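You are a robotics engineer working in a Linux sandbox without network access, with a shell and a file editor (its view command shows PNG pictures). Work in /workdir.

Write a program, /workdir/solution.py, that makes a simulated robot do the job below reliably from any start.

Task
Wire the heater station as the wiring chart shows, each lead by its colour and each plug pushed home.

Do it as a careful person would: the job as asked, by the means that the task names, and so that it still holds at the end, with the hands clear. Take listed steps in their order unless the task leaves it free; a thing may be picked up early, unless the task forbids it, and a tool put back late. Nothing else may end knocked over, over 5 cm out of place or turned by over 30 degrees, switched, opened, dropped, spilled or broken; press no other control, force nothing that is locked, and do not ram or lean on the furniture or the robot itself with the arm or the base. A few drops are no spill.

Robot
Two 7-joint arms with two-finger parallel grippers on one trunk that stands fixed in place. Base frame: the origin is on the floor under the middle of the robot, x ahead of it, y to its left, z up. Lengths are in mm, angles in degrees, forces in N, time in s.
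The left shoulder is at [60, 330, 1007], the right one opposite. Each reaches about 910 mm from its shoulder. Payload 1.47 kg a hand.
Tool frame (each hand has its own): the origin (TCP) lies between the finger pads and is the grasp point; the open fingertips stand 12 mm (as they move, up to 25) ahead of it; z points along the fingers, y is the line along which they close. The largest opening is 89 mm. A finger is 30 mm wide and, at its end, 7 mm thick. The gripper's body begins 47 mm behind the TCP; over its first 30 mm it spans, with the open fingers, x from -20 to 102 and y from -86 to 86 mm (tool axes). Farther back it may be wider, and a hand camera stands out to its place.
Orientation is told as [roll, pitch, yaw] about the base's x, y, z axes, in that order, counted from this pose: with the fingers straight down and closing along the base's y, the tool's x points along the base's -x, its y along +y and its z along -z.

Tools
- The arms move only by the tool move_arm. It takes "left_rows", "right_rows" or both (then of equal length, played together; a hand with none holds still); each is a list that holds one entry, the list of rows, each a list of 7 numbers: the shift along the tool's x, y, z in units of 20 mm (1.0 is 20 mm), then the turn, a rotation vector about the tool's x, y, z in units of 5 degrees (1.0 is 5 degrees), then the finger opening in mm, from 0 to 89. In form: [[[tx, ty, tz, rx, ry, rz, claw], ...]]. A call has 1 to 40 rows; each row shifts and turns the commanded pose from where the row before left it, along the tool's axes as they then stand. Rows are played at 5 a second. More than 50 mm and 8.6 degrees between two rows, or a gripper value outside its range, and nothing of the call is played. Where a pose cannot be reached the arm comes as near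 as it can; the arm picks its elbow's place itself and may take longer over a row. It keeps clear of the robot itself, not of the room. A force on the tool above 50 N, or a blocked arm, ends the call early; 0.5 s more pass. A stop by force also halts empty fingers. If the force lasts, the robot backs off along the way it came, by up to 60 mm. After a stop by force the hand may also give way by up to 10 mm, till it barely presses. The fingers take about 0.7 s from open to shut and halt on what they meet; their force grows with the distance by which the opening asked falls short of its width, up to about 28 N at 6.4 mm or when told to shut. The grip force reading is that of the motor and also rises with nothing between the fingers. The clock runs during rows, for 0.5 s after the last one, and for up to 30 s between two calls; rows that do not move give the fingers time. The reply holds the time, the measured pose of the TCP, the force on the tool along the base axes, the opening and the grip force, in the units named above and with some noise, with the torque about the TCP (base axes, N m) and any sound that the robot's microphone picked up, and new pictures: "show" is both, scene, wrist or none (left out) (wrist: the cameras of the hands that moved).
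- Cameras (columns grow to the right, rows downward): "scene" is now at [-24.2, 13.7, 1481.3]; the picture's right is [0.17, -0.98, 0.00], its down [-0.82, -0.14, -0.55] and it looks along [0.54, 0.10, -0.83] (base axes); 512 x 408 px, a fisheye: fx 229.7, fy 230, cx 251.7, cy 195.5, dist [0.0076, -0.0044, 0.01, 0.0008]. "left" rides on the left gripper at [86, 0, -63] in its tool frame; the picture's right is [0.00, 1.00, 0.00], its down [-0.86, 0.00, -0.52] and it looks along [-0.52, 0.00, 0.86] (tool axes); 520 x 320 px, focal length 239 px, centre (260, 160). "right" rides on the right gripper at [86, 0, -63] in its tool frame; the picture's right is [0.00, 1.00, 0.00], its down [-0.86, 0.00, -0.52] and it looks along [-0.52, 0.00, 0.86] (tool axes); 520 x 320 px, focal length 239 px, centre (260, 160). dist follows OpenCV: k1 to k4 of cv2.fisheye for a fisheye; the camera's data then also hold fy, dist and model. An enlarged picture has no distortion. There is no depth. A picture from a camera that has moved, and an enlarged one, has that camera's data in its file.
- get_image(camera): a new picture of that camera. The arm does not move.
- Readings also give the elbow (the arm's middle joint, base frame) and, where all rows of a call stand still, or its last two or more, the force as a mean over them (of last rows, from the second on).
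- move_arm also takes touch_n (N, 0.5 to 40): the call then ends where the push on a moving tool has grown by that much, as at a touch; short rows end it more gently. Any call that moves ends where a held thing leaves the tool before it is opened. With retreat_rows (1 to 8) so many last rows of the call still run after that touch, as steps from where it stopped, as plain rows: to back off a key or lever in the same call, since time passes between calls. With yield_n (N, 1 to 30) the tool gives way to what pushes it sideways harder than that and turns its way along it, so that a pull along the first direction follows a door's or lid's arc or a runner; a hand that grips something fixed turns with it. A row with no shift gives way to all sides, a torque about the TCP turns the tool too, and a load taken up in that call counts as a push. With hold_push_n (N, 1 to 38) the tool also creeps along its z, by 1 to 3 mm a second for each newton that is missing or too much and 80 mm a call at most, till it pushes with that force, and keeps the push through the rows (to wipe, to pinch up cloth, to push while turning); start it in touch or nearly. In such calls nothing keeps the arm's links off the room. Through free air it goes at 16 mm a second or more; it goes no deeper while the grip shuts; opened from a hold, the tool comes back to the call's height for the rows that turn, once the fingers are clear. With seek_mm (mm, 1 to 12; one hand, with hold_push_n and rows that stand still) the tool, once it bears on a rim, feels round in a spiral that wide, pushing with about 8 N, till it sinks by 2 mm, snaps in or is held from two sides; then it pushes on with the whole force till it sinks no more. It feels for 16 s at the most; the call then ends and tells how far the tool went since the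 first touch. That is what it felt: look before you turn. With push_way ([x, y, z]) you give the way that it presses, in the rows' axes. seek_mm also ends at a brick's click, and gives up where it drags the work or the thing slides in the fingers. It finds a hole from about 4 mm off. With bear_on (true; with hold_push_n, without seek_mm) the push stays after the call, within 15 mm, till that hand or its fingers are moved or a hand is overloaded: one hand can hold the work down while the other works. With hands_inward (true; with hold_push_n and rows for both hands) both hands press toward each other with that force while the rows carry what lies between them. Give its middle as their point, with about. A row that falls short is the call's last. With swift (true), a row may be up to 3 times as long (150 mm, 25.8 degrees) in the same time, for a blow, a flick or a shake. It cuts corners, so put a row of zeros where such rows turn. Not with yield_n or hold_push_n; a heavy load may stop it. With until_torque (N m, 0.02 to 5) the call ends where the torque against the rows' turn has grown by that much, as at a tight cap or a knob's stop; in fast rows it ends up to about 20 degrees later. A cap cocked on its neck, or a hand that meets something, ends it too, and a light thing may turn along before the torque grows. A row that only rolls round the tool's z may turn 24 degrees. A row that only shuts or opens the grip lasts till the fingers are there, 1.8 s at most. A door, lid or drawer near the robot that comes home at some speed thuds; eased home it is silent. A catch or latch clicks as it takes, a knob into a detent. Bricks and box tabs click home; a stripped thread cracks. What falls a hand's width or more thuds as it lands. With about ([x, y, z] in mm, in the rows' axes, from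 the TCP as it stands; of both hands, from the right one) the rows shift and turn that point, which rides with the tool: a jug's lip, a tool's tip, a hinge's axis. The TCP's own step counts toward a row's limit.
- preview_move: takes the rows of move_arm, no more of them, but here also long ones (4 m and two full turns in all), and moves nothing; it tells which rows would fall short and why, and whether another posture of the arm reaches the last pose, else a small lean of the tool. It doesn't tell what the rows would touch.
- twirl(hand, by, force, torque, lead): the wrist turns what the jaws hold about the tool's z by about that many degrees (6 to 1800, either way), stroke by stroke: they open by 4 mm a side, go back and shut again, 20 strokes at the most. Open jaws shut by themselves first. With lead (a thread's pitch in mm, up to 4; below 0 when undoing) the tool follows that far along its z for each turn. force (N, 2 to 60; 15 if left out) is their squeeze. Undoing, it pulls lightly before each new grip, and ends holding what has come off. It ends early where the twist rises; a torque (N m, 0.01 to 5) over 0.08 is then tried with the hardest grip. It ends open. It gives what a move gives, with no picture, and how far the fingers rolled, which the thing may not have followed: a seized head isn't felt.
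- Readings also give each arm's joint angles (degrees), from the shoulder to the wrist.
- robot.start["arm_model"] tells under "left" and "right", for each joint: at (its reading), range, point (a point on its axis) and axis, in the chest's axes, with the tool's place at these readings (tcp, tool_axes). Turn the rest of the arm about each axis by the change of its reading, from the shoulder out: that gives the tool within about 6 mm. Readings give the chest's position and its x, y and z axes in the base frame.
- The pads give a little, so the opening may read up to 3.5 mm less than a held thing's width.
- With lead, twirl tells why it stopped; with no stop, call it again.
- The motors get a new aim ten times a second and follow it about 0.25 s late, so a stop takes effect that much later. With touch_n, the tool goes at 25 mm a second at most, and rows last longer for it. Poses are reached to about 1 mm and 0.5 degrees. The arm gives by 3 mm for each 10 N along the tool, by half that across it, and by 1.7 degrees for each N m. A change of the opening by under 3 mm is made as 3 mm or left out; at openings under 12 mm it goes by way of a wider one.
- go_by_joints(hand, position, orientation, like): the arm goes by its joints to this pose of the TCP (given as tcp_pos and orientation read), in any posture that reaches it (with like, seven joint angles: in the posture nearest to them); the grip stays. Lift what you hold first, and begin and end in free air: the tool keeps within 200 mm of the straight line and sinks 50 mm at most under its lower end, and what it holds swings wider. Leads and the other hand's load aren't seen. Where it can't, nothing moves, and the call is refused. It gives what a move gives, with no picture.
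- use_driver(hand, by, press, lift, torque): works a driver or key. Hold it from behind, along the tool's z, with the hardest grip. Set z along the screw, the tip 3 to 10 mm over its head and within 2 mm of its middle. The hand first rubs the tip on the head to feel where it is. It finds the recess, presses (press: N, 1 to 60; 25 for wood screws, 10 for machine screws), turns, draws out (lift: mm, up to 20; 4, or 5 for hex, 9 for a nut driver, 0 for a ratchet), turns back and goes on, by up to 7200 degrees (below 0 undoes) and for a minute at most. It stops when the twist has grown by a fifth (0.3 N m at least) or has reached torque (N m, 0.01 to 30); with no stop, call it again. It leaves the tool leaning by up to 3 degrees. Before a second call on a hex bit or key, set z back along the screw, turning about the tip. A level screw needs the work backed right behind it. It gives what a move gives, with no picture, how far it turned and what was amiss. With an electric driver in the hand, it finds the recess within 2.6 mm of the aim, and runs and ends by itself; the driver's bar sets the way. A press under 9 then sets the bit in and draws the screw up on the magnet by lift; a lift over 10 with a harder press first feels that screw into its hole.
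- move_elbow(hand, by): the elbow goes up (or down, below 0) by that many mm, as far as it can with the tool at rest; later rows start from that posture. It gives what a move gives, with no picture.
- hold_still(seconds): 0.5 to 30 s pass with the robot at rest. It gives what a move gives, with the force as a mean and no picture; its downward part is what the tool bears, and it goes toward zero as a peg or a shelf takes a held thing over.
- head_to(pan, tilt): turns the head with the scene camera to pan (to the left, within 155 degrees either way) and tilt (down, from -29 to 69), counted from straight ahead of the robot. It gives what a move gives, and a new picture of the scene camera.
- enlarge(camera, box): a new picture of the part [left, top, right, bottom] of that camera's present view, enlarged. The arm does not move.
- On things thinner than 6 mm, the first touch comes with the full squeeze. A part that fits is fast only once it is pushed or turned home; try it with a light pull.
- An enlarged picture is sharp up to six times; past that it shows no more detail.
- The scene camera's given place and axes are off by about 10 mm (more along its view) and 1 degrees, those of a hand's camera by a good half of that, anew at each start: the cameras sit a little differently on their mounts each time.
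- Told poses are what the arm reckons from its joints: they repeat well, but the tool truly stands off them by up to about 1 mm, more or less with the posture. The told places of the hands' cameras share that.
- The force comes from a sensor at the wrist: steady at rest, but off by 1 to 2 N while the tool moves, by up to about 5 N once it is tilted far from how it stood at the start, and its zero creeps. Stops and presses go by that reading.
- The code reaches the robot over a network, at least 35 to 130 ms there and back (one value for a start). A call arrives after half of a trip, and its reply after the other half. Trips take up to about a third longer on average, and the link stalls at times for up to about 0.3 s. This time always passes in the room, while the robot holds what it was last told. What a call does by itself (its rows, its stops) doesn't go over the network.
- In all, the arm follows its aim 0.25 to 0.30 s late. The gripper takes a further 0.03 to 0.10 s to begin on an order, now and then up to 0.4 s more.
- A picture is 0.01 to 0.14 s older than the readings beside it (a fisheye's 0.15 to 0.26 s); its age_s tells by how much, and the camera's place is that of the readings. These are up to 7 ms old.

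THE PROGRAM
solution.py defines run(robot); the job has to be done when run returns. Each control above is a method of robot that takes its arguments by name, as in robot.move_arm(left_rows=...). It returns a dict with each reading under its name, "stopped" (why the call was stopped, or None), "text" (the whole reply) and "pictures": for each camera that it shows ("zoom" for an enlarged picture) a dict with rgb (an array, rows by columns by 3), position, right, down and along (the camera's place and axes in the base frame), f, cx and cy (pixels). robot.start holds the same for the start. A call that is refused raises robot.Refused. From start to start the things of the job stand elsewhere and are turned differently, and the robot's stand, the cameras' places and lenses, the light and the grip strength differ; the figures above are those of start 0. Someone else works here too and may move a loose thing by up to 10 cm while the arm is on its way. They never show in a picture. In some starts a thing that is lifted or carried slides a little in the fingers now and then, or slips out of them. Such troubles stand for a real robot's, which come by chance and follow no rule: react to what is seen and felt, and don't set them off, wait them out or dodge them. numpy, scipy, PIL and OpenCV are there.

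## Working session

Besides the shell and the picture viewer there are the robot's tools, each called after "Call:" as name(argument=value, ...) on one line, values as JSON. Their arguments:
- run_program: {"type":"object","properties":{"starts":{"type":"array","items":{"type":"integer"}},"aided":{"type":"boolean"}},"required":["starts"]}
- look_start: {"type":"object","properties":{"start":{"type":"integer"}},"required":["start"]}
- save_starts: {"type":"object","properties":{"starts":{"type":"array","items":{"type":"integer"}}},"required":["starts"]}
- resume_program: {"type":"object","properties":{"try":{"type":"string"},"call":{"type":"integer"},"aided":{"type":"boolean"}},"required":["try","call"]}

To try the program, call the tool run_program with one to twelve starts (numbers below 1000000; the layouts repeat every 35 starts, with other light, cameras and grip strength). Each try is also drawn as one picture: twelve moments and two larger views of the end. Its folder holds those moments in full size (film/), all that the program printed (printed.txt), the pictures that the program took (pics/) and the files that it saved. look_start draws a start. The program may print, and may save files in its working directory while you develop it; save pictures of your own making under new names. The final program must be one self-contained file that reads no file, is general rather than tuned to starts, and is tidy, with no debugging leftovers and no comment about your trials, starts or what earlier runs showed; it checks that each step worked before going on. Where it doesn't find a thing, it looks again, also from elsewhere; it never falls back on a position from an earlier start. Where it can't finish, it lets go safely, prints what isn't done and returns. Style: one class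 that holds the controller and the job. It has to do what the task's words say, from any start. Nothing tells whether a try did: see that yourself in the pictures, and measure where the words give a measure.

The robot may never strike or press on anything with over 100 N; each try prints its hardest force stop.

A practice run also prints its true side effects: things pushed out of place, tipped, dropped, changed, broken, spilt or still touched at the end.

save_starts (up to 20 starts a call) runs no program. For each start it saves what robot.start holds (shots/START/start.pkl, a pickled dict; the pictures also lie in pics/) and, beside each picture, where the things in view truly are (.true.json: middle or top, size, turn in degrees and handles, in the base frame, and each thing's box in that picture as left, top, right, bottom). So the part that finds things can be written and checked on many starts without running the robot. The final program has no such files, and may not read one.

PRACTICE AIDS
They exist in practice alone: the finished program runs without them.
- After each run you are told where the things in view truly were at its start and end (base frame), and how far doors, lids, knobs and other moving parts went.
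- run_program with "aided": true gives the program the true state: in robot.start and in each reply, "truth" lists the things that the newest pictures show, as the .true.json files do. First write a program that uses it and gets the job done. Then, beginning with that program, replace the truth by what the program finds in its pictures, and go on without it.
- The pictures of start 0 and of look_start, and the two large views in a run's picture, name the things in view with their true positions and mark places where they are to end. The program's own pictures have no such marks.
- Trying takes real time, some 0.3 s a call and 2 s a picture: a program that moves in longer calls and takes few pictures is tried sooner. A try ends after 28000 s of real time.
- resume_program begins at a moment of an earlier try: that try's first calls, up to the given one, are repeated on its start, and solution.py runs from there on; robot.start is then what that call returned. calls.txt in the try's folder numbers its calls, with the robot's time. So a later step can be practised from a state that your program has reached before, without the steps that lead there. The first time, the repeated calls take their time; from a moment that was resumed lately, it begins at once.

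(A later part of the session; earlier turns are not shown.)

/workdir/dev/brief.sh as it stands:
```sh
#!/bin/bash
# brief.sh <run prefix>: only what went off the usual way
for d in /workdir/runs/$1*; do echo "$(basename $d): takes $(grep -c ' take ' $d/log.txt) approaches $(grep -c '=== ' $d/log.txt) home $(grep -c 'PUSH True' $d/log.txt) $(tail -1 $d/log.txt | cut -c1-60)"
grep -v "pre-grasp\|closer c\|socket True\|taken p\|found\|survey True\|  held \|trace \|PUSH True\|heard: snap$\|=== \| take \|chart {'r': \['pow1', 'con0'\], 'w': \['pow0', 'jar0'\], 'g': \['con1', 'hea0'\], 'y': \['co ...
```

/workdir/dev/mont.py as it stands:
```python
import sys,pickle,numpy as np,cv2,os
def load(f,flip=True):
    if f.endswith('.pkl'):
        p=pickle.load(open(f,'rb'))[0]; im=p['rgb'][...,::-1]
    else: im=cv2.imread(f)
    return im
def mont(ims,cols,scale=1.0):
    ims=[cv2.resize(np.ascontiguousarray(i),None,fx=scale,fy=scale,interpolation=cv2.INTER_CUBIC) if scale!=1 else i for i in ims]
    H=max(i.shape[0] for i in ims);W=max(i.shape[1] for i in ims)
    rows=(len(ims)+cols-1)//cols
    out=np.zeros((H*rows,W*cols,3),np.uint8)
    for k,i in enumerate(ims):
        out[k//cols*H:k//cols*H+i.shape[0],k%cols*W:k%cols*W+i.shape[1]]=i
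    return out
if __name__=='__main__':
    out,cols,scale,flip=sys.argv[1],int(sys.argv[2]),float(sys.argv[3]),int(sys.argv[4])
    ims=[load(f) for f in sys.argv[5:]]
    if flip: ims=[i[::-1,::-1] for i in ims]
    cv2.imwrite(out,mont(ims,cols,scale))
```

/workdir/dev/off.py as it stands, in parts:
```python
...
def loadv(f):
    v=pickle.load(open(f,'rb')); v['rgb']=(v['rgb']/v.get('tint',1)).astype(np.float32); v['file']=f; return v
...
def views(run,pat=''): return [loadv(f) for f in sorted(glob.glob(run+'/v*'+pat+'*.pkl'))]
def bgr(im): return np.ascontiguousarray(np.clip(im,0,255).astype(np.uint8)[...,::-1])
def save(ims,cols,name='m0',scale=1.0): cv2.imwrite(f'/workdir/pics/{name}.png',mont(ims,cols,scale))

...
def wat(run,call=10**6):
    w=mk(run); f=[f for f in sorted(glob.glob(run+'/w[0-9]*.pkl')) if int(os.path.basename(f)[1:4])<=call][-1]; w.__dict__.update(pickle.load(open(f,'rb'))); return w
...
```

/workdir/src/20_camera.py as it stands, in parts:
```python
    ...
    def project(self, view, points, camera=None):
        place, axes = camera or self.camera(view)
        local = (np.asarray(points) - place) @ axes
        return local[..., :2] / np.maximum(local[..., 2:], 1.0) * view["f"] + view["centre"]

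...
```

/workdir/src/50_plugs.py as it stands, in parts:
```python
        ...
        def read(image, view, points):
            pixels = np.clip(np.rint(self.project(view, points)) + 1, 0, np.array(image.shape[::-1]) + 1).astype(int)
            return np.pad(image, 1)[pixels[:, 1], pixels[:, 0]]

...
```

Call:
run_program(starts=[3,15,41,45,46,47,48,49,51,52,53,54], aided=true)

```text
start 3: the program ran to its end; ended at 1543 s after 750 calls; force stops 0; side effects: none; picture: runs/020_start3/film.png
truly, at the start (base frame, mm): red lead middle [571.0, 112.0, 754.0]; red plug middle [571.0, 249.0, 757.0], turned 43.0 degrees; red plug middle [573.0, -25.0, 757.0], turned 135.0 degrees; white lead middle [528.0, 112.0, 754.0]; white plug middle [528.0, 248.0, 757.0], turned 43.0 degrees; white plug middle [530.0, -25.0, 757.0], turned 135.0 degrees; green lead middle [485.0, 111.0, 754.0]; green plug middle [485.0, 250.0, 757.0], turned 60.0 degrees; green plug middle [487.0, -28.0, 757.0], turned 119.0 degrees; yellow lead middle [564.0, -248.0, 754.0]; yellow plug middle [566.0, -111.0, 757.0], turned 24.0 degrees; yellow plug middle [568.0, -385.0, 757.0], turned 150.0 degrees; blue lead middle [506.0, -248.0, 754.0]; blue plug middle [508.0, -112.0, 757.0], turned 24.0 degrees; blue plug middle [510.0, -385.0, 757.0], turned 150.0 degrees; coil stand middle [654.0, -233.0, 796.0], turned -90.0 degrees
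truly, at the end (base frame, mm): red lead middle [677.0, 8.0, 877.0]; red plug middle [665.0, 62.0, 803.0], turned 139.0 degrees; red plug middle [677.0, -43.0, 804.0], turned 25.0 degrees; white lead middle [671.0, 143.0, 878.0]; white plug middle [664.0, 193.0, 803.0], turned 149.0 degrees; white plug middle [664.0, 102.0, 803.0], turned 0.0 degrees; green lead middle [733.0, -157.0, 844.0]; green plug middle [752.0, -200.0, 801.0], turned -19.0 degrees; green plug middle [681.0, -81.0, 802.0], turned 60.0 degrees; yellow lead middle [717.0, -183.0, 836.0]; yellow plug middle [662.0, -205.0, 804.0], turned 159.0 degrees; yellow plug middle [686.0, -119.0, 803.0], turned -90.0 degrees; blue lead middle [686.0, -244.0, 843.0]; blue plug middle [689.0, -156.0, 804.0], turned 170.0 degrees; blue plug middle [667.0, -333.0, 803.0], turned 31.0 degrees; red tape gun middle [504.0, 659.0, 769.0], turned 10.0 degrees
All five leads are wired as the chart shows.

start 15: the program ran to its end; ended at 1010 s after 495 calls; force stops 0; side effects: none; picture: runs/020_start15/film.png
truly, at the start (base frame, mm): red lead middle [483.0, 71.0, 754.0]; red plug middle [485.0, 208.0, 757.0], turned 42.0 degrees; red plug middle [484.0, -66.0, 757.0], turned 135.0 degrees; white lead middle [440.0, 71.0, 754.0]; white plug middle [442.0, 208.0, 757.0], turned 42.0 degrees; white plug middle [441.0, -66.0, 757.0], turned 135.0 degrees; green lead middle [397.0, 71.0, 754.0]; green plug middle [399.0, 210.0, 757.0], turned 60.0 degrees; green plug middle [398.0, -68.0, 757.0], turned 118.0 degrees; yellow lead middle [474.0, -289.0, 754.0]; yellow plug middle [477.0, -152.0, 757.0], turned 24.0 degrees; yellow plug middle [477.0, -426.0, 757.0], turned 150.0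 degrees; blue lead middle [416.0, -289.0, 754.0]; blue plug middle [419.0, -152.0, 757.0], turned 24.0 degrees; blue plug middle [419.0, -426.0, 757.0], turned 150.0 degrees; coil stand middle [564.0, -274.0, 796.0], turned -90.0 degrees
truly, at the end (base frame, mm): red lead middle [586.0, -17.0, 879.0]; red plug middle [577.0, -52.0, 803.0], turned -159.0 degrees; red plug middle [577.0, 21.0, 803.0], turned 10.0 degrees; white lead middle [585.0, 112.0, 877.0]; white plug middle [577.0, 151.0, 803.0], turned -160.0 degrees; white plug middle [577.0, 61.0, 803.0], turned 20.0 degrees; green lead middle [634.0, -169.0, 842.0]; green plug middle [659.0, -246.0, 801.0], turned 152.0 degrees; green plug middle [576.0, -91.0, 801.0], turned 0.0 degrees; yellow lead middle [582.0, -181.0, 875.0]; yellow plug middle [572.0, -246.0, 803.0], turned 140.0 degrees; yellow plug middle [576.0, -128.0, 803.0], turned -11.0 degrees; blue lead middle [572.0, -269.0, 861.0]; blue plug middle [576.0, -166.0, 803.0], turned 169.0 degrees; blue plug middle [576.0, -374.0, 803.0], turned 39.0 degrees; coil stand middle [564.0, -274.0, 796.0], turned -90.0 degrees
All five leads are wired as the chart shows.

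start 41: the program ran to its end; ended at 1007 s after 504 calls; force stops 0; side effects: none; picture: runs/020_start41/film.png
truly, at the start (base frame, mm): red lead middle [573.0, 231.0, 754.0]; red plug middle [575.0, 368.0, 757.0], turned 42.0 degrees; red plug middle [573.0, 94.0, 757.0], turned 134.0 degrees; white lead middle [530.0, 231.0, 754.0]; white plug middle [532.0, 368.0, 757.0], turned 42.0 degrees; white plug middle [530.0, 94.0, 757.0], turned 134.0 degrees; green lead middle [487.0, 231.0, 754.0]; green plug middle [489.0, 370.0, 757.0], turned 60.0 degrees; green plug middle [487.0, 92.0, 757.0], turned 118.0 degrees; yellow lead middle [563.0, -129.0, 754.0]; yellow plug middle [566.0, 8.0, 757.0], turned 23.0 degrees; yellow plug middle [565.0, -266.0, 757.0], turned 150.0 degrees; blue lead middle [505.0, -129.0, 754.0]; blue plug middle [508.0, 8.0, 757.0], turned 23.0 degrees; blue plug middle [507.0, -265.0, 757.0], turned 150.0 degrees; coil stand middle [653.0, -114.0, 796.0], turned -90.0 degrees
truly, at the end (base frame, mm): red lead middle [670.0, 143.0, 880.0]; red plug middle [666.0, 108.0, 803.0], turned -159.0 degrees; red plug middle [666.0, 180.0, 803.0], turned 39.0 degrees; white lead middle [675.0, 260.0, 877.0]; white plug middle [666.0, 221.0, 803.0], turned -11.0 degrees; green lead middle [723.0, -9.0, 844.0]; green plug middle [748.0, -87.0, 801.0], turned 153.0 degrees; green plug middle [666.0, 69.0, 801.0], turned 9.0 degrees; yellow lead middle [673.0, -26.0, 880.0]; yellow plug middle [661.0, -86.0, 803.0], turned 160.0 degrees; yellow plug middle [665.0, 31.0, 803.0], turned 0.0 degrees; blue lead middle [660.0, -111.0, 857.0]; blue plug middle [665.0, -7.0, 803.0], turned 179.0 degrees; blue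 plug middle [664.0, -214.0, 803.0], turned 32.0 degrees; jar warmer middle [695.0, 325.0, 773.0], turned -90.0 degrees
All five leads are wired as the chart shows.

start 45: the program ran to its end; ended at 1005 s after 502 calls; force stops 0; side effects: none; picture: runs/020_start45/film.png
truly, at the start (base frame, mm): red lead middle [574.0, 223.0, 754.0]; red plug middle [574.0, 360.0, 757.0], turned 43.0 degrees; red plug middle [576.0, 86.0, 757.0], turned 135.0 degrees; white lead middle [531.0, 223.0, 754.0]; white plug middle [531.0, 359.0, 757.0], turned 43.0 degrees; white plug middle [533.0, 86.0, 757.0], turned 135.0 degrees; green lead middle [488.0, 222.0, 754.0]; green plug middle [488.0, 361.0, 757.0], turned 61.0 degrees; green plug middle [490.0, 83.0, 757.0], turned 119.0 degrees; yellow lead middle [568.0, -137.0, 754.0]; yellow plug middle [570.0, 0.0, 757.0], turned 24.0 degrees; yellow plug middle [571.0, -274.0, 757.0], turned 150.0 degrees; blue lead middle [510.0, -138.0, 754.0]; blue plug middle [512.0, -1.0, 757.0], turned 24.0 degrees; blue plug middle [513.0, -274.0, 757.0], turned 150.0 degrees; coil stand middle [658.0, -122.0, 796.0], turned -90.0 degrees
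truly, at the end (base frame, mm): red lead middle [677.0, 136.0, 879.0]; red plug middle [668.0, 101.0, 803.0], turned -159.0 degrees; red plug middle [668.0, 173.0, 803.0], turned 11.0 degrees; white lead middle [672.0, 262.0, 878.0]; white plug middle [667.0, 213.0, 803.0], turned 18.0 degrees; green lead middle [726.0, -15.0, 845.0]; green plug middle [752.0, -93.0, 801.0], turned 152.0 degrees; green plug middle [668.0, 62.0, 801.0], turned 12.0 degrees; yellow lead middle [678.0, -34.0, 880.0]; yellow plug middle [665.0, -93.0, 803.0], turned 160.0 degrees; yellow plug middle [669.0, 24.0, 803.0], turned -1.0 degrees; blue lead middle [665.0, -118.0, 858.0]; blue plug middle [669.0, -14.0, 803.0], turned -180.0 degrees; blue plug middle [670.0, -221.0, 803.0], turned 30.0 degrees; jar warmer middle [695.0, 319.0, 773.0], turned -90.0 degrees
All five leads are wired as the chart shows.

start 46: the program ran to its end; ended at 971 s after 496 calls; force stops 0; side effects: none; picture: runs/020_start46/film.png
truly, at the start (base frame, mm): red lead middle [584.0, 219.0, 754.0]; red plug middle [587.0, 356.0, 757.0], turned 42.0 degrees; red plug middle [584.0, 82.0, 757.0], turned 134.0 degrees; white lead middle [541.0, 219.0, 754.0]; white plug middle [544.0, 356.0, 757.0], turned 42.0 degrees; white plug middle [542.0, 82.0, 757.0], turned 134.0 degrees; green lead middle [498.0, 220.0, 754.0]; green plug middle [501.0, 359.0, 757.0], turned 60.0 degrees; green plug middle [498.0, 81.0, 757.0], turned 118.0 degrees; yellow lead middle [572.0, -141.0, 754.0]; yellow plug middle [577.0, -4.0, 757.0], turned 23.0 degrees; yellow plug middle [574.0, -278.0, 757.0], turned 149.0 degrees; blue lead middle [514.0, -141.0, 754.0]; blue plug middle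 [519.0, -4.0, 757.0], turned 23.0 degrees; blue plug middle [516.0, -277.0, 757.0], turned 149.0 degrees; coil stand middle [662.0, -127.0, 796.0], turned -91.0 degrees
truly, at the end (base frame, mm): red lead middle [684.0, 131.0, 879.0]; red plug middle [677.0, 95.0, 803.0], turned -158.0 degrees; red plug middle [677.0, 168.0, 803.0], turned 22.0 degrees; white lead middle [684.0, 257.0, 878.0]; white plug middle [678.0, 208.0, 803.0], turned 21.0 degrees; green lead middle [733.0, -21.0, 844.0]; green plug middle [758.0, -100.0, 801.0], turned 152.0 degrees; green plug middle [676.0, 57.0, 801.0], turned 12.0 degrees; yellow lead middle [684.0, -39.0, 880.0]; yellow plug middle [671.0, -99.0, 803.0], turned 159.0 degrees; yellow plug middle [676.0, 19.0, 803.0], turned 0.0 degrees; blue lead middle [670.0, -123.0, 858.0]; blue plug middle [675.0, -19.0, 803.0], turned -179.0 degrees; blue plug middle [674.0, -227.0, 803.0], turned 31.0 degrees
All five leads are wired as the chart shows.

start 47: the program ran to its end; ended at 1003 s after 500 calls; force stops 0; side effects: none; picture: runs/020_start47/film.png
truly, at the start (base frame, mm): red lead middle [572.0, 211.0, 754.0]; red plug middle [573.0, 348.0, 757.0], turned 43.0 degrees; red plug middle [574.0, 75.0, 757.0], turned 135.0 degrees; white lead middle [529.0, 211.0, 754.0]; white plug middle [530.0, 348.0, 757.0], turned 43.0 degrees; white plug middle [531.0, 74.0, 757.0], turned 135.0 degrees; green lead middle [486.0, 211.0, 754.0]; green plug middle [487.0, 350.0, 757.0], turned 60.0 degrees; green plug middle [488.0, 72.0, 757.0], turned 119.0 degrees; yellow lead middle [565.0, -149.0, 754.0]; yellow plug middle [567.0, -12.0, 757.0], turned 24.0 degrees; yellow plug middle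 [568.0, -285.0, 757.0], turned 150.0 degrees; blue lead middle [507.0, -149.0, 754.0]; blue plug middle [509.0, -12.0, 757.0], turned 24.0 degrees; blue plug middle [510.0, -286.0, 757.0], turned 150.0 degrees; coil stand middle [655.0, -133.0, 796.0], turned -90.0 degrees
truly, at the end (base frame, mm): red lead middle [672.0, 122.0, 879.0]; red plug middle [666.0, 89.0, 803.0], turned -159.0 degrees; red plug middle [666.0, 161.0, 803.0], turned 42.0 degrees; white lead middle [672.0, 242.0, 878.0]; white plug middle [665.0, 292.0, 803.0], turned 151.0 degrees; white plug middle [666.0, 201.0, 803.0], turned 10.0 degrees; green lead middle [724.0, -28.0, 843.0]; green plug middle [749.0, -105.0, 801.0], turned 151.0 degrees; green plug middle [666.0, 50.0, 801.0], turned 11.0 degrees; yellow lead middle [675.0, -45.0, 880.0]; yellow plug middle [663.0, -105.0, 803.0], turned 160.0 degrees; yellow plug middle [667.0, 12.0, 803.0], turned 0.0 degrees; blue lead middle [663.0, -130.0, 858.0]; blue plug middle [667.0, -25.0, 803.0], turned 179.0 degrees; blue plug middle [667.0, -233.0, 803.0], turned 31.0 degrees
All five leads are wired as the chart shows.

start 48: the program ran to its end; ended at 969 s after 500 calls; force stops 0; side effects: none; picture: runs/020_start48/film.png
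truly, at the start (base frame, mm): red lead middle [572.0, 206.0, 754.0]; red plug middle [573.0, 343.0, 757.0], turned 43.0 degrees; red plug middle [574.0, 70.0, 757.0], turned 135.0 degrees; white lead middle [529.0, 206.0, 754.0]; white plug middle [530.0, 343.0, 757.0], turned 43.0 degrees; white plug middle [531.0, 70.0, 757.0], turned 135.0 degrees; green lead middle [486.0, 206.0, 754.0]; green plug middle [487.0, 345.0, 757.0], turned 60.0 degrees; green plug middle [488.0, 67.0, 757.0], turned 118.0 degrees; yellow lead middle [565.0, -154.0, 754.0]; yellow plug middle [567.0, -17.0, 757.0], turned 24.0 degrees; yellow plug middle [569.0, -290.0, 757.0], turned 150.0 degrees; blue lead middle [507.0, -154.0, 754.0]; blue plug middle [510.0, -17.0, 757.0], turned 24.0 degrees; blue plug middle [511.0, -291.0, 757.0], turned 150.0 degrees; coil stand middle [655.0, -138.0, 796.0], turned -90.0 degrees
truly, at the end (base frame, mm): red lead middle [673.0, 119.0, 879.0]; red plug middle [666.0, 84.0, 803.0], turned -160.0 degrees; red plug middle [666.0, 157.0, 803.0], turned 20.0 degrees; white lead middle [673.0, 238.0, 878.0]; white plug middle [666.0, 197.0, 803.0], turned 10.0 degrees; green lead middle [725.0, -32.0, 845.0]; green plug middle [750.0, -110.0, 801.0], turned 151.0 degrees; green plug middle [667.0, 46.0, 801.0], turned 9.0 degrees; yellow lead middle [677.0, -51.0, 880.0]; yellow plug middle [663.0, -110.0, 803.0], turned 168.0 degrees; yellow plug middle [666.0, 8.0, 803.0], turned -1.0 degrees; blue lead middle [664.0, -135.0, 858.0]; blue plug middle [666.0, -30.0, 803.0], turned -180.0 degrees; blue plug middle [667.0, -238.0, 803.0], turned 30.0 degrees
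All five leads are wired as the chart shows.

start 49: the program ran to its end; ended at 998 s after 502 calls; force stops 0; side effects: none; picture: runs/020_start49/film.png
truly, at the start (base frame, mm): red lead middle [569.0, 295.0, 754.0]; red plug middle [569.0, 432.0, 757.0], turned 43.0 degrees; red plug middle [572.0, 159.0, 757.0], turned 135.0 degrees; white lead middle [526.0, 295.0, 754.0]; white plug middle [526.0, 432.0, 757.0], turned 43.0 degrees; white plug middle [529.0, 158.0, 757.0], turned 135.0 degrees; green lead middle [483.0, 294.0, 754.0]; green plug middle [482.0, 433.0, 757.0], turned 61.0 degrees; green plug middle [486.0, 155.0, 757.0], turned 119.0 degrees; yellow lead middle [565.0, -65.0, 754.0]; yellow plug middle [566.0, 72.0, 757.0], turned 25.0 degrees; yellow plug middle [569.0, -201.0, 757.0], turned 151.0 degrees; blue lead middle [507.0, -65.0, 754.0]; blue plug middle [508.0, 71.0, 757.0], turned 25.0 degrees; blue plug middle [511.0, -202.0, 757.0], turned 151.0 degrees; coil stand middle [654.0, -49.0, 796.0], turned -89.0 degrees
truly, at the end (base frame, mm): red lead middle [669.0, 209.0, 880.0]; red plug middle [664.0, 174.0, 803.0], turned -159.0 degrees; red plug middle [663.0, 246.0, 803.0], turned 41.0 degrees; white lead middle [668.0, 335.0, 878.0]; white plug middle [662.0, 286.0, 803.0], turned 19.0 degrees; green lead middle [723.0, 59.0, 846.0]; green plug middle [749.0, -19.0, 801.0], turned 152.0 degrees; green plug middle [664.0, 135.0, 801.0], turned 11.0 degrees; yellow lead middle [673.0, 40.0, 880.0]; yellow plug middle [662.0, -20.0, 803.0], turned 158.0 degrees; yellow plug middle [665.0, 97.0, 803.0], turned 0.0 degrees; blue lead middle [661.0, -45.0, 857.0]; blue plug middle [665.0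, 60.0, 803.0], turned -180.0 degrees; blue plug middle [667.0, -148.0, 803.0], turned 29.0 degrees; jar warmer middle [689.0, 392.0, 773.0], turned -89.0 degrees
All five leads are wired as the chart shows.

start 51: the program ran to its end; ended at 991 s after 513 calls; force stops 0; side effects: none; picture: runs/020_start51/film.png
truly, at the start (base frame, mm): red lead middle [573.0, 230.0, 754.0]; red plug middle [572.0, 366.0, 757.0], turned 44.0 degrees; red plug middle [576.0, 93.0, 757.0], turned 136.0 degrees; white lead middle [530.0, 229.0, 754.0]; white plug middle [529.0, 366.0, 757.0], turned 44.0 degrees; white plug middle [533.0, 92.0, 757.0], turned 136.0 degrees; green lead middle [487.0, 228.0, 754.0]; green plug middle [486.0, 367.0, 757.0], turned 61.0 degrees; green plug middle [491.0, 89.0, 757.0], turned 119.0 degrees; yellow lead middle [570.0, -131.0, 754.0]; yellow plug middle [571.0, 6.0, 757.0], turned 25.0 degrees; yellow plug middle [576.0, -267.0, 757.0], turned 151.0 degrees; blue lead middle [512.0, -132.0, 754.0]; blue plug middle [513.0, 5.0, 757.0], turned 25.0 degrees; blue plug middle [518.0, -268.0, 757.0], turned 151.0 degrees; coil stand middle [660.0, -114.0, 796.0], turned -89.0 degrees
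truly, at the end (base frame, mm): red lead middle [675.0, 144.0, 879.0]; red plug middle [668.0, 108.0, 803.0], turned -159.0 degrees; red plug middle [667.0, 181.0, 803.0], turned 19.0 degrees; white lead middle [671.0, 270.0, 878.0]; white plug middle [666.0, 221.0, 803.0], turned 16.0 degrees; green lead middle [725.0, -4.0, 845.0]; green plug middle [744.0, -81.0, 801.0], turned 155.0 degrees; green plug middle [669.0, 70.0, 801.0], turned 10.0 degrees; yellow lead middle [679.0, -25.0, 880.0]; yellow plug middle [668.0, -86.0, 803.0], turned 159.0 degrees; yellow plug middle [670.0, 32.0, 803.0], turned 0.0 degrees; blue lead middle [668.0, -110.0, 858.0]; blue plug middle [670.0, -6.0, 803.0], turned 180.0 degrees; blue plug middle [674.0, -214.0, 803.0], turned 31.0 degrees; jar warmer middle [693.0, 327.0, 773.0], turned -89.0 degrees
All five leads are wired as the chart shows.

start 52: the program ran to its end; ended at 994 s after 493 calls; force stops 0; side effects: none; picture: runs/020_start52/film.png
truly, at the start (base frame, mm): red lead middle [586.0, 209.0, 754.0]; red plug middle [588.0, 346.0, 757.0], turned 43.0 degrees; red plug middle [588.0, 72.0, 757.0], turned 135.0 degrees; white lead middle [543.0, 209.0, 754.0]; white plug middle [545.0, 346.0, 757.0], turned 43.0 degrees; white plug middle [545.0, 72.0, 757.0], turned 135.0 degrees; green lead middle [500.0, 209.0, 754.0]; green plug middle [502.0, 348.0, 757.0], turned 60.0 degrees; green plug middle [502.0, 70.0, 757.0], turned 118.0 degrees; yellow lead middle [578.0, -151.0, 754.0]; yellow plug middle [581.0, -14.0, 757.0], turned 24.0 degrees; yellow plug middle [581.0, -288.0, 757.0], turned 150.0 degrees; blue lead middle [520.0, -151.0, 754.0]; blue plug middle [523.0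, -14.0, 757.0], turned 24.0 degrees; blue plug middle [523.0, -288.0, 757.0], turned 150.0 degrees; coil stand middle [668.0, -136.0, 796.0], turned -90.0 degrees
truly, at the end (base frame, mm): red lead middle [687.0, 121.0, 879.0]; red plug middle [680.0, 86.0, 803.0], turned -159.0 degrees; red plug middle [680.0, 159.0, 803.0], turned 20.0 degrees; white lead middle [686.0, 248.0, 878.0]; white plug middle [680.0, 199.0, 803.0], turned 19.0 degrees; green lead middle [737.0, -31.0, 842.0]; green plug middle [762.0, -108.0, 801.0], turned 154.0 degrees; green plug middle [680.0, 48.0, 801.0], turned 10.0 degrees; yellow lead middle [689.0, -48.0, 880.0]; yellow plug middle [676.0, -108.0, 803.0], turned 160.0 degrees; yellow plug middle [680.0, 10.0, 803.0], turned 0.0 degrees; blue lead middle [675.0, -132.0, 858.0]; blue plug middle [680.0, -28.0, 803.0], turned 179.0 degrees; blue plug middle [680.0, -236.0, 803.0], turned 32.0 degrees
All five leads are wired as the chart shows.

start 53: the program ran to its end; ended at 1041 s after 505 calls; force stops 0; side effects: none; picture: runs/020_start53/film.png
truly, at the start (base frame, mm): red lead middle [569.0, 209.0, 754.0]; red plug middle [569.0, 346.0, 757.0], turned 43.0 degrees; red plug middle [571.0, 73.0, 757.0], turned 135.0 degrees; white lead middle [526.0, 209.0, 754.0]; white plug middle [526.0, 346.0, 757.0], turned 43.0 degrees; white plug middle [528.0, 72.0, 757.0], turned 135.0 degrees; green lead middle [483.0, 209.0, 754.0]; green plug middle [483.0, 348.0, 757.0], turned 61.0 degrees; green plug middle [485.0, 70.0, 757.0], turned 119.0 degrees; yellow lead middle [563.0, -151.0, 754.0]; yellow plug middle [565.0, -14.0, 757.0], turned 24.0 degrees; yellow plug middle [567.0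, -288.0, 757.0], turned 150.0 degrees; blue lead middle [505.0, -151.0, 754.0]; blue plug middle [507.0, -14.0, 757.0], turned 24.0 degrees; blue plug middle [509.0, -288.0, 757.0], turned 150.0 degrees; power supply middle [690.0, 180.0, 771.0], turned -90.0 degrees
truly, at the end (base frame, mm): red lead middle [669.0, 122.0, 879.0]; red plug middle [663.0, 87.0, 803.0], turned -159.0 degrees; red plug middle [663.0, 160.0, 803.0], turned 41.0 degrees; white lead middle [668.0, 241.0, 878.0]; white plug middle [662.0, 290.0, 803.0], turned 150.0 degrees; white plug middle [662.0, 200.0, 803.0], turned 11.0 degrees; green lead middle [721.0, -28.0, 845.0]; green plug middle [748.0, -106.0, 801.0], turned 151.0 degrees; green plug middle [663.0, 49.0, 801.0], turned 12.0 degrees; yellow lead middle [673.0, -47.0, 880.0]; yellow plug middle [661.0, -107.0, 803.0], turned 159.0 degrees; yellow plug middle [664.0, 11.0, 803.0], turned -1.0 degrees; blue lead middle [661.0, -131.0, 858.0]; blue plug middle [664.0, -27.0, 803.0], turned -179.0 degrees; blue plug middle [666.0, -235.0, 803.0], turned 30.0 degrees; jar warmer middle [689.0, 305.0, 773.0], turned -90.0 degrees
All five leads are wired as the chart shows.

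start 54: the program ran to its end; ended at 989 s after 496 calls; force stops 0; side effects: none; picture: runs/020_start54/film.png
truly, at the start (base frame, mm): red lead middle [575.0, 199.0, 754.0]; red plug middle [574.0, 335.0, 757.0], turned 43.0 degrees; red plug middle [578.0, 62.0, 757.0], turned 135.0 degrees; white lead middle [532.0, 198.0, 754.0]; white plug middle [531.0, 335.0, 757.0], turned 43.0 degrees; white plug middle [535.0, 61.0, 757.0], turned 135.0 degrees; green lead middle [489.0, 197.0, 754.0]; green plug middle [488.0, 336.0, 757.0], turned 61.0 degrees; green plug middle [492.0, 58.0, 757.0], turned 119.0 degrees; yellow lead middle [571.0, -162.0, 754.0]; yellow plug middle [572.0, -25.0, 757.0], turned 24.0 degrees; yellow plug middle [576.0, -298.0, 757.0], turned 151.0 degrees; blue lead middle [513.0, -162.0, 754.0]; blue plug middle [514.0, -26.0, 757.0], turned 24.0 degrees; blue plug middle [518.0, -299.0, 757.0], turned 151.0 degrees; coil stand middle [661.0, -145.0, 796.0], turned -89.0 degrees
truly, at the end (base frame, mm): red lead middle [674.0, 112.0, 880.0]; red plug middle [670.0, 77.0, 803.0], turned -158.0 degrees; red plug middle [669.0, 150.0, 803.0], turned 40.0 degrees; white lead middle [674.0, 231.0, 878.0]; white plug middle [668.0, 190.0, 803.0], turned 11.0 degrees; green lead middle [729.0, -39.0, 843.0]; green plug middle [755.0, -116.0, 801.0], turned 151.0 degrees; green plug middle [670.0, 39.0, 801.0], turned 11.0 degrees; yellow lead middle [681.0, -57.0, 880.0]; yellow plug middle [669.0, -117.0, 803.0], turned 159.0 degrees; yellow plug middle [671.0, 1.0, 803.0], turned -1.0 degrees; blue lead middle [669.0, -141.0, 858.0]; blue plug middle [671.0, -37.0, 803.0], turned -179.0 degrees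; blue plug middle [674.0, -245.0, 803.0], turned 30.0 degrees
All five leads are wired as the chart shows.
```

```bash
cd /workdir; dev/brief.sh 020 3 | grep -v "takes 10 approaches 10 home 10"; echo; grep -v "pre-grasp\|closer c\|taken p\|found\|survey True\|heard: snap$\|  held " runs/020_start3/log.txt | sed 's/TRUTH.*//; s/stopped in row//' | cut -c1-175 | head -48
```

```text
020_start3: takes 13 approaches 16 home 10 [c750 v204 t1543 r3598] END
[c258 v63 t497 r1079]   seek ['e right tool went since the first touch: [-1.6, -0.5, -13.1]']  it sank and bears again, or is held fro
[c279 v70 t539 r1137]     travel failed right [571.3 123.4 826.1]
[c292 v73 t579 r1256]   PUSH False h 25.2 heard: snap F [-1.3, 1.3, 0.6]  TRUTH [([747.0, -203.0, 828.0], 1), ([665.0, -49.0, 801.0], 1)]
[c228 v61 t464 r991]     move stop pregreen {'step': 3, 'touch_n': 4} left 0.5 F [-1.2, 0.1, -0.3] stopped in row 7 (left hand): the force on the tool changed by as much 
[c302 v73 t594 r1297]     move stop heldgreen {} left 26.2 F [-2.6, -0.9, 26.2] SHORT
[c303 v73 t595 r1299]     move stop heldgreen {} left 28.1 F [-1.8, -0.8, 28.1] SHORT
[c304 v73 t596 r1301]     move stop heldgreen {} left 30.0 F [-3.0, 0.0, 30.4] SHORT
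[c305 v73 t636 r1418]     move stop heldgreen {} left 25.5 F [-2.0, 1.0, 23.0] SHORT
[c306 v73 t637 r1421]     move stop heldgreen {} left 27.4 F [-1.4, 0.0, 24.7] SHORT
[c45 v21 t120 r292]     move stop prered {'step': 3, 'touch_n': 4} left 0.4 F [-0.2, -0.5, -0.1] stopped in row 7 (left hand): the force on the tool changed by as much as
[c229 v61 t477 r988]     move stop pregreen {'step': 3, 'touch_n': 4} left 0.8 F [0.1, 0.4, 0.3] stopped in row 7 (left hand): the force on the tool changed by as much as

[c24 v13 t77 r197] chart {'r': ['pow1', 'con0'], 'w': ['pow0', 'jar0'], 'g': ['con1', 'hea0'], 'y': ['con2', 'coi0'], 'b': ['con3', 'wan0']}
[c24 v13 t77 r197] === approach red [('power supply', 1), ('controller', 0)] None [553.   27.6 765.7]
[c43 v20 t135 r310] take {'cost': 2.05, 'hand': 'left', 'lean': 18.0, 'roll': 1.03, 'socket': ('power supply', 1), 'heading': -40.0} c[569.6 249.6 756.3] yaw 91 pitch 0.0 roll
[c51 v22 t152 r364]   socket True [ 0.4 -0.4  0. ]
      trace 14.9:0/1 12.4:0/0 10.5:0/1 8.7:-0/0 7.5:1/1 6.0:4/1 5.4:6/2 4.9:7/1 4.1:9/3 3.3:11/3 2.8:13/4 2.6:14/3 -1.5:11/1
[c68 v23 t168 r416]   PUSH True h -1.6 heard: snap F [2.3, -1.2, 2.1]  
[c71 v23 t178 r428] === approach red [('controller', 0)] ('power supply', 1) [574.9 -31.7 765.7]
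[c91 v30 t218 r487] take {'cost': 0.62, 'hand': 'right', 'lean': 24.0, 'roll': -86.62, 'socket': ('controller', 0), 'heading': 20.0} c[585.7 -49.3 765. ] yaw 170 pitch 40.1 ro
[c99 v32 t232 r527]   socket True [ 1.4 -0.8  0. ]
      trace 14.0:-0/1 11.7:-0/1 9.7:0/1 8.4:1/2 8.2:3/3 6.8:3/2 6.3:5/3 5.8:6/2 4.5:7/2 4.1:9/3 3.7:11/2 3.4:12/2 3.0:14/1 2.7:16/2 -1.1:14/1
[c118 v33 t249 r578]   PUSH True h -1.0 heard: snap F [-0.2, 2.5, 1.5]  
[c121 v33 t259 r591] === approach white [('power supply', 0), ('jar warmer', 0)] None [563.9  88.3 765.7]
[c139 v40 t308 r652] take {'cost': 1.3, 'hand': 'left', 'lean': 18.0, 'roll': -3.71, 'socket': ('jar warmer', 0), 'heading': -30.0} c[526.3 249.4 757. ] yaw 91 pitch 0.1 roll 
[c147 v42 t324 r691]   socket True [ 1.1 -0.9  0. ]
      trace 14.4:0/0 12.2:0/0 9.9:0/0 8.2:0/0 7.0:3/1 6.3:5/2 5.5:7/3 5.3:9/4 3.8:10/3 3.8:10/1 3.1:13/3 2.6:15/4 -1.5:12/0
[c164 v43 t339 r742]   PUSH True h -1.4 heard: snap F [-0.7, 0.2, 3.6]  
[c167 v43 t349 r754] === approach white [('power supply', 0)] ('jar warmer', 0) [596.9  81.4 765.7]
[c187 v50 t386 r807] take {'cost': 2.41, 'hand': 'left', 'lean': 24.0, 'roll': 13.24, 'socket': ('power supply', 0), 'heading': 0.0} c[570.4  22.1 762.2] yaw -147 pitch 27.3 r
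[c195 v52 t402 r855]   socket True [ 0.4 -0.8  0. ]
      trace 13.9:0/0 12.1:0/0 9.9:0/0 7.8:0/0 6.9:2/0 5.8:4/1 5.0:5/1 4.8:8/2 3.4:9/2 3.0:11/3 2.6:13/3 2.1:15/4 -1.7:11/1
[c212 v53 t418 r913]   PUSH True h -1.7 heard: snap F [0.5, -2.1, 1.1]  
[c215 v53 t428 r926] === approach green [('controller', 1), ('heat probe', 0)] None [522.9  51.4 765.7]
[c234 v60 t463 r976] take {'cost': 2.99, 'hand': 'right', 'lean': 18.0, 'roll': -90.74, 'socket': ('controller', 1), 'heading': 50.0} c[485.7 -22.5 756.3] yaw -89 pitch 0.1 ro
[c242 v62 t480 r1025]   socket True [ 1.2 -0.3  0. ]
[c258 v63 t497 r1079]   seek ['e right tool went since the first touch: [-1.6, -0.5, -13.1]']  it sank and bears again, or is held fro
      trace 18.4:0/0 16.5:0/0 14.6:0/0 14.5:4/2 14.5:6/2 14.5:9/4 14.5:11/3 14.5:13/2 14.5:16/4 14.5:18/4 14.5:21/5 14.4:22/3 0.3:2/1
[c259 v63 t498 r1081]   PUSH True h 0.3 heard: snap F [-0.3, 0.7, 1.6]  
[c262 v63 t508 r1092] === approach green [('heat probe', 0)] ('controller', 1) [599.   64.5 765.7]
[c279 v70 t539 r1137]     travel failed right [571.3 123.4 826.1]
[c282 v70 t549 r1147] take {'cost': 4.35, 'hand': 'right', 'lean': 24.0, 'roll': 3.63, 'socket': ('heat probe', 0), 'heading': -30.0} c[559.4 121.8 760.3] yaw 148 pitch 21.1 r
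[c290 v72 t576 r1243]   socket True [-0.6  0.   0. ]
      trace 
[c292 v73 t579 r1256]   PUSH False h 25.2 heard: snap F [-1.3, 1.3, 0.6]  
[c297 v73 t616 r1354] === approach green [('heat probe', 0)] ('controller', 1) [599.   64.5 765.7]
[c315 v80 t653 r1403] take {'cost': 2.64, 'hand': 'right', 'lean': 30.0, 'roll': -74.61, 'socket': ('heat probe', 0), 'heading': -30.0} c[572.2 112.7 764.3] yaw 167 pitch 31.5
[c323 v82 t678 r1499]   socket True [ 0.  -0.2  0. ]
[c340 v83 t705 r1627]   seek ['he right tool went since the first touch: [-1.0, 12.2, -0.3]'] 
      trace 18.0:1/10 15.4:1/9 13.1:1/10 12.3:2/10 12.2:4/10 12.1:6/10 12.2:9/10 12.2:12/12 12.1:15/13 12.1:17/12 12.2:19/11 12.2:22/12 12.2:24/11 11.6:9/7 11.5:12/8 11.4:15/9
[c367 v83 t726 r1727]   PUSH False h 0.9  F [-1.0, 1.3, 0.8]  
[c372 v83 t759 r1818] === approach green [('heat probe', 0)] ('controller', 1) [599.   64.5 765.7]
[c389 v90 t792 r1865] === approach green [('heat probe', 0)] ('controller', 1) [599.   64.5 765.7]
[c405 v97 t822 r1908] === approach green [('heat probe', 0)] ('controller', 1) [599.   64.5 765.7]
[c421 v104 t854 r1953] === approach yellow [('controller', 2), ('coil stand', 0)] None [ 603.  -161.6  765.7]
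[c438 v111 t888 r2016] take {'cost': 0.33, 'hand': 'right', 'lean': 18.0, 'roll': 1.03, 'socket': ('coil stand', 0), 'heading': -20.0} c[ 565.8 -111.7  756.9] yaw 90 pitch 0.2
[c446 v113 t904 r2076]   socket True [0.3 1.3 0. ]
      trace 13.8:0/2 11.8:1/2 9.6:1/2 8.4:3/3 7.5:5/3 6.7:5/2 5.5:7/2 4.8:10/4 4.3:12/5 3.8:14/5 3.5:16/4 -0.4:12/2
[c462 v114 t919 r2167]   PUSH True h -0.5 heard: snap F [0.6, 1.4, 3.0]  
[c465 v114 t929 r2182] === approach yellow [('controller', 2)] ('coil stand', 0) [ 605.7 -320.6  765.7]
```

```bash
cd /workdir; grep -v "pre-grasp\|closer c\|taken p\|survey True\|heard: snap$\|trace" runs/020_start3/log.txt | sed 's/TRUTH.*//; s/stopped in row//; s/ERR.*//' | cut -c1-165 | awk '/c465/{p=1} p' | head -42; grep "c29[0-9] \|c32[0-9] " runs/020_start3/log.txt | cut -c1-150; cat > /tmp/a.py <<'E'
exec(open('/workdir/dev/off.py').read())
run='runs/020_start3'
ims=[]
for n in (55,63,66,71,73,76,81,86,107):
    v=loadv(glob.glob(run+'/v%03d*'%n)[0]); im=bgr(v['rgb']); cv2.putText(im,os.path.basename(v['file']),(5,20),0,0.6,(255,0,255),2); ims.append(im)
save(ims,3)
E
python3 /tmp/a.py
```

```text
[c465 v114 t929 r2182] === approach yellow [('controller', 2)] ('coil stand', 0) [ 605.7 -320.6  765.7]
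[c474 v118 t948 r2225] found ['0.89', '0.62', '0.43'] ['c[ 581.4 -385.   762.1] yaw -143 pitch 25.5 roll 2 
[c484 v121 t975 r2263] take {'cost': 1.0, 'hand': 'right', 'lean': 24.0, 'roll': -90.89, 'socket': ('controller', 2), 'heading': 10.0} c[ 581.4 -384.1  762.1] yaw -1
[c500 v127 t1009 r2385]   socket False [0. 0. 0.]
[c539 v151 t1116 r2619] inspect 6 {('controller', 0): array([  9.8, -31. ,   0. ]), ('controller', 1): array([ 14.3, -30.7,   0. ]), ('controller', 2): array([ 18.9,
[c539 v151 t1116 r2619] === approach yellow [('controller', 2)] ('coil stand', 0) [ 605.7 -320.6  765.7]
[c548 v155 t1144 r2651] found ['0.91', '0.52'] ['c[ 582.1 -369.3  765.1] yaw -90 pitch 36.6 roll -25 
[c558 v158 t1171 r2686] take {'cost': 2.4, 'hand': 'right', 'lean': 36.0, 'roll': -71.77, 'socket': ('controller', 2), 'heading': 0.0} c[ 582.  -369.2  764.6] yaw -9
[c566 v160 t1191 r2750]   socket True [ 1.3 -1.3  0. ]
[c568 v161 t1194 r2763]   held 2.76 p[-16.4  -0.6  28.4] lean 34.1 skew 0.0 roll 0 gap 12.8  
[c582 v161 t1206 r2809]   PUSH True h -0.9 heard: snap F [1.2, 2.3, 2.5]  
[c585 v161 t1215 r2820] === approach blue [('controller', 3), ('wand dock', 0)] None [ 546.7 -158.6  765.7]
[c594 v165 t1229 r2842] found ['0.87', '0.89', '0.89'] ['c[ 510.1 -386.   757.4] yaw -89 pitch -1.0 roll 3 
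[c604 v168 t1263 r2885] take {'cost': 1.41, 'hand': 'right', 'lean': 18.0, 'roll': 0.7, 'socket': ('wand dock', 0), 'heading': 30.0} c[ 509.4 -384.1  756.7] yaw -90 
[c612 v170 t1279 r2935]   socket True [-0.1  1.2  0. ]
[c614 v171 t1282 r2947]   held 2.70 p[-17.3  -1.1  28.4] lean 17.8 skew 0.0 roll 0 gap 13.1  
[c627 v171 t1293 r2989]   PUSH True h 0.5 heard: snap F [-1.4, 1.0, 2.3]  
[c630 v171 t1303 r3001] === approach blue [('controller', 3)] ('wand dock', 0) [ 593.2 -225.1  765.7]
[c639 v175 t1320 r3028] found ['0.89', '0.39'] ['c[ 555.1 -153.5  761.6] yaw 144 pitch 27.4 roll -15 
[c648 v178 t1343 r3059] take {'cost': 0.8, 'hand': 'right', 'lean': 18.0, 'roll': -90.87, 'socket': ('controller', 3), 'heading': -10.0} c[ 556.  -153.8  761.6] yaw 
[c656 v180 t1357 r3108]   socket True [ 0.6 -0.9  0. ]
[c658 v181 t1360 r3121]   held 2.70 p[-19.1  -0.8  22.4] lean 16.9 skew 0.0 roll 0 gap 12.8  
[c673 v181 t1372 r3163]   PUSH True h -0.7 heard: snap F [-0.8, 1.4, 1.2]  
[c686 v187 t1398 r3217] inspect 9 {}
[c686 v187 t1398 r3217] === approach green [('heat probe', 0)] ('controller', 1) [691.7  39.4 765.7]
[c695 v191 t1422 r3245] found ['0.89'] ['c[598.5  94.  766.7] yaw 173 pitch 36.5 roll 3 
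[c707 v194 t1454 r3294] take {'cost': 3.31, 'hand': 'right', 'lean': 36.0, 'roll': 0.87, 'socket': ('heat probe', 0), 'heading': -20.0} c[598.6  95.3 766.1] yaw 173 
[c717 v197 t1483 r3403]   socket True [0.3 0.9 0. ]
[c719 v198 t1487 r3426]   held 2.42 p[-14.7  -0.8  29.5] lean 32.5 skew 0.0 roll 0 gap 12.8  
[c733 v198 t1501 r3517]   seek ['he right tool went since the first touch: [0.2, -0.6, -11.8]']  it sank and bears again, or is held fro
[c734 v198 t1502 r3522]   PUSH True h -1.1 heard: snap F [0.0, 1.3, 3.2]  
[c748 v204 t1527 r3587] inspect 10 {}
[c750 v204 t1543 r3598] END
[c290 v72 t576 r1243]   socket True [-0.6  0.   0. ]
[c292 v73 t579 r1256]   held 2.34 p[-19.6  -0.4  23. ] lean 19.6 skew 0.0 roll 0 gap 12.8  ERR [-0.9  2.1 -2.5] tilt 4/1
[c292 v73 t579 r1256]   PUSH False h 25.2 heard: snap F [-1.3, 1.3, 0.6]  TRUTH [([747.0, -203.0, 828.0], 1), ([665.0, -49.0, 801.0], 1)]
[c297 v73 t616 r1354] === approach green [('heat probe', 0)] ('controller', 1) [599.   64.5 765.7]
[c323 v82 t678 r1499]   socket True [ 0.  -0.2  0. ]
[c325 v83 t681 r1515]   held 2.39 p[-17.5  -0.4  26.5] lean 26.8 skew 0.0 roll 0 gap 13.1  ERR [-0.1  1.1 -2.5] tilt 4/2
```

View /workdir/pics/m0.png

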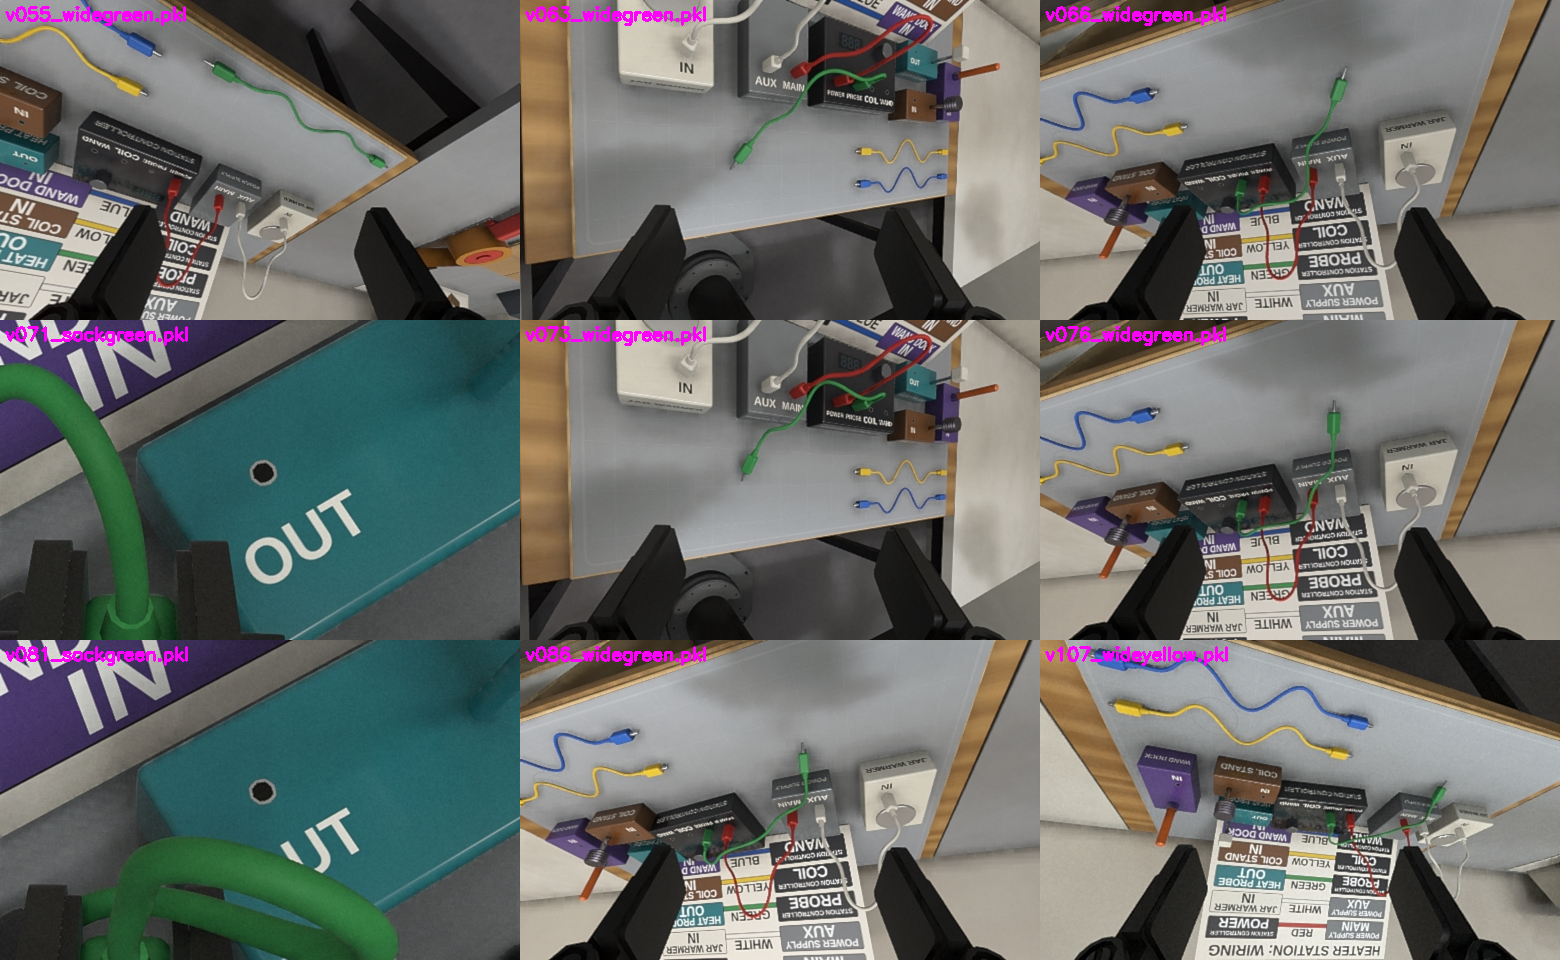

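```bash
cd /workdir; cat > /tmp/a.py <<'E'
exec(open('/workdir/dev/off.py').read())
ims=[]
for s in (41,51,15):
    run=f'runs/020_start{s}'; w=wat(run)
    vs=[views(run,'sockgreen')[-1]]
    c=w.sockets[('controller',1)]*.5+w.sockets[('heat probe',0)]*.5+[0,0,50]
    ims.append(cv2.resize(bgr(vs[0]['rgb']),(390,240)))
    for v in views(run,'wideyellow')[:4][::3]+views(run,'wideblue')[-2:-1]:
        u=w.project(v,c); k=2.0; M=np.array([[k,0,195-k*u[0]],[0,k,120-k*u[1]]]); ims.append(cv2.warpAffine(bgr(v['rgb']),M,(390,240),flags=cv2.INTER_CUBIC))
save(ims,4)
E
python3 /tmp/a.py; for s in 41 45 46 47 48 49 51 52 53 54 15; do grep -A9 "approach green \[('heat" runs/020_start$s/log.txt | grep " take \|trace" | sed "s/.*cost'://; s/'socket': ('heat probe', 0),//; s/ *trace//" | awk 'NR==1{printf "%s |", $0} NR==2{print $1,$2,$3,$4,$5}' | tr -d "'"; done
```

```text
 2.61, hand: left, lean: 30.0, roll: -91.16,  heading: -30.0} c[582.  250.1 765.3] yaw 137 pitch 31.8 roll -36 |17.7:0/1 15.8:-0/1 13.7:0/1 12.2:1/1 12.1:4/3
 2.92, hand: left, lean: 30.0, roll: -83.64,  heading: -30.0} c[586.8 237.  765. ] yaw 142 pitch 29.3 roll -21 |17.2:-0/1 14.7:-0/1 13.8:-0/1 12.0:2/1 11.0:3/1
 3.04, hand: left, lean: 30.0, roll: -82.69,  heading: -30.0} c[593.3 235.5 762.6] yaw 141 pitch 30.0 roll -22 |17.5:-1/3 15.1:-1/3 13.2:-1/2 11.3:-1/2 10.4:1/2
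 3.11, hand: left, lean: 30.0, roll: -12.69,  heading: -30.0} c[586.3 226.9 764.1] yaw 140 pitch 30.2 roll -25 |18.1:1/0 16.2:1/1 14.0:0/1 13.6:3/1 13.6:6/2
 2.76, hand: left, lean: 30.0, roll: -12.27,  heading: -30.0} c[582.6 224.7 765.2] yaw 139 pitch 30.6 roll -33 |17.5:-0/2 15.2:-0/2 14.0:0/1 12.8:2/2 12.4:4/4
 2.9, hand: left, lean: 30.0, roll: -172.24,  heading: -30.0} c[580.7 310.2 764.1] yaw 142 pitch 29.7 roll -23 |17.9:-0/0 15.9:-0/0 13.7:-0/0 13.7:2/1 13.7:5/2
 2.6, hand: left, lean: 30.0, roll: -106.13,  heading: -30.0} c[584.3 248.5 765.4] yaw 138 pitch 30.9 roll -29 | 2.99, hand: left, lean: 30.0, roll: -102.17,  heading: -30.0} c[599.5 226.2 764.7] yaw 139 pitch 30.9 roll -33 |17.9:-0/1 15.5:-0/0 13.6:0/1 12.5:2/1 11.0:3/2
 2.94, hand: left, lean: 30.0, roll: 6.17,  heading: -30.0} c[579.1 223.3 763. ] yaw 143 pitch 28.5 roll -21 | 2.41, hand: left, lean: 30.0, roll: -99.05,  heading: -30.0} c[584.6 216.1 763.6] yaw 138 pitch 32.1 roll -28 |17.4:0/1 15.1:-0/1 13.4:-0/1 12.1:1/1 11.2:2/1
 2.49, hand: right, lean: 30.0, roll: -91.4,  heading: -30.0} c[499.1  86.1 765.5] yaw 134 pitch 32.8 roll -44 |18.1:0/1 15.4:0/1 13.7:1/2 12.5:2/2 11.6:4/2
```

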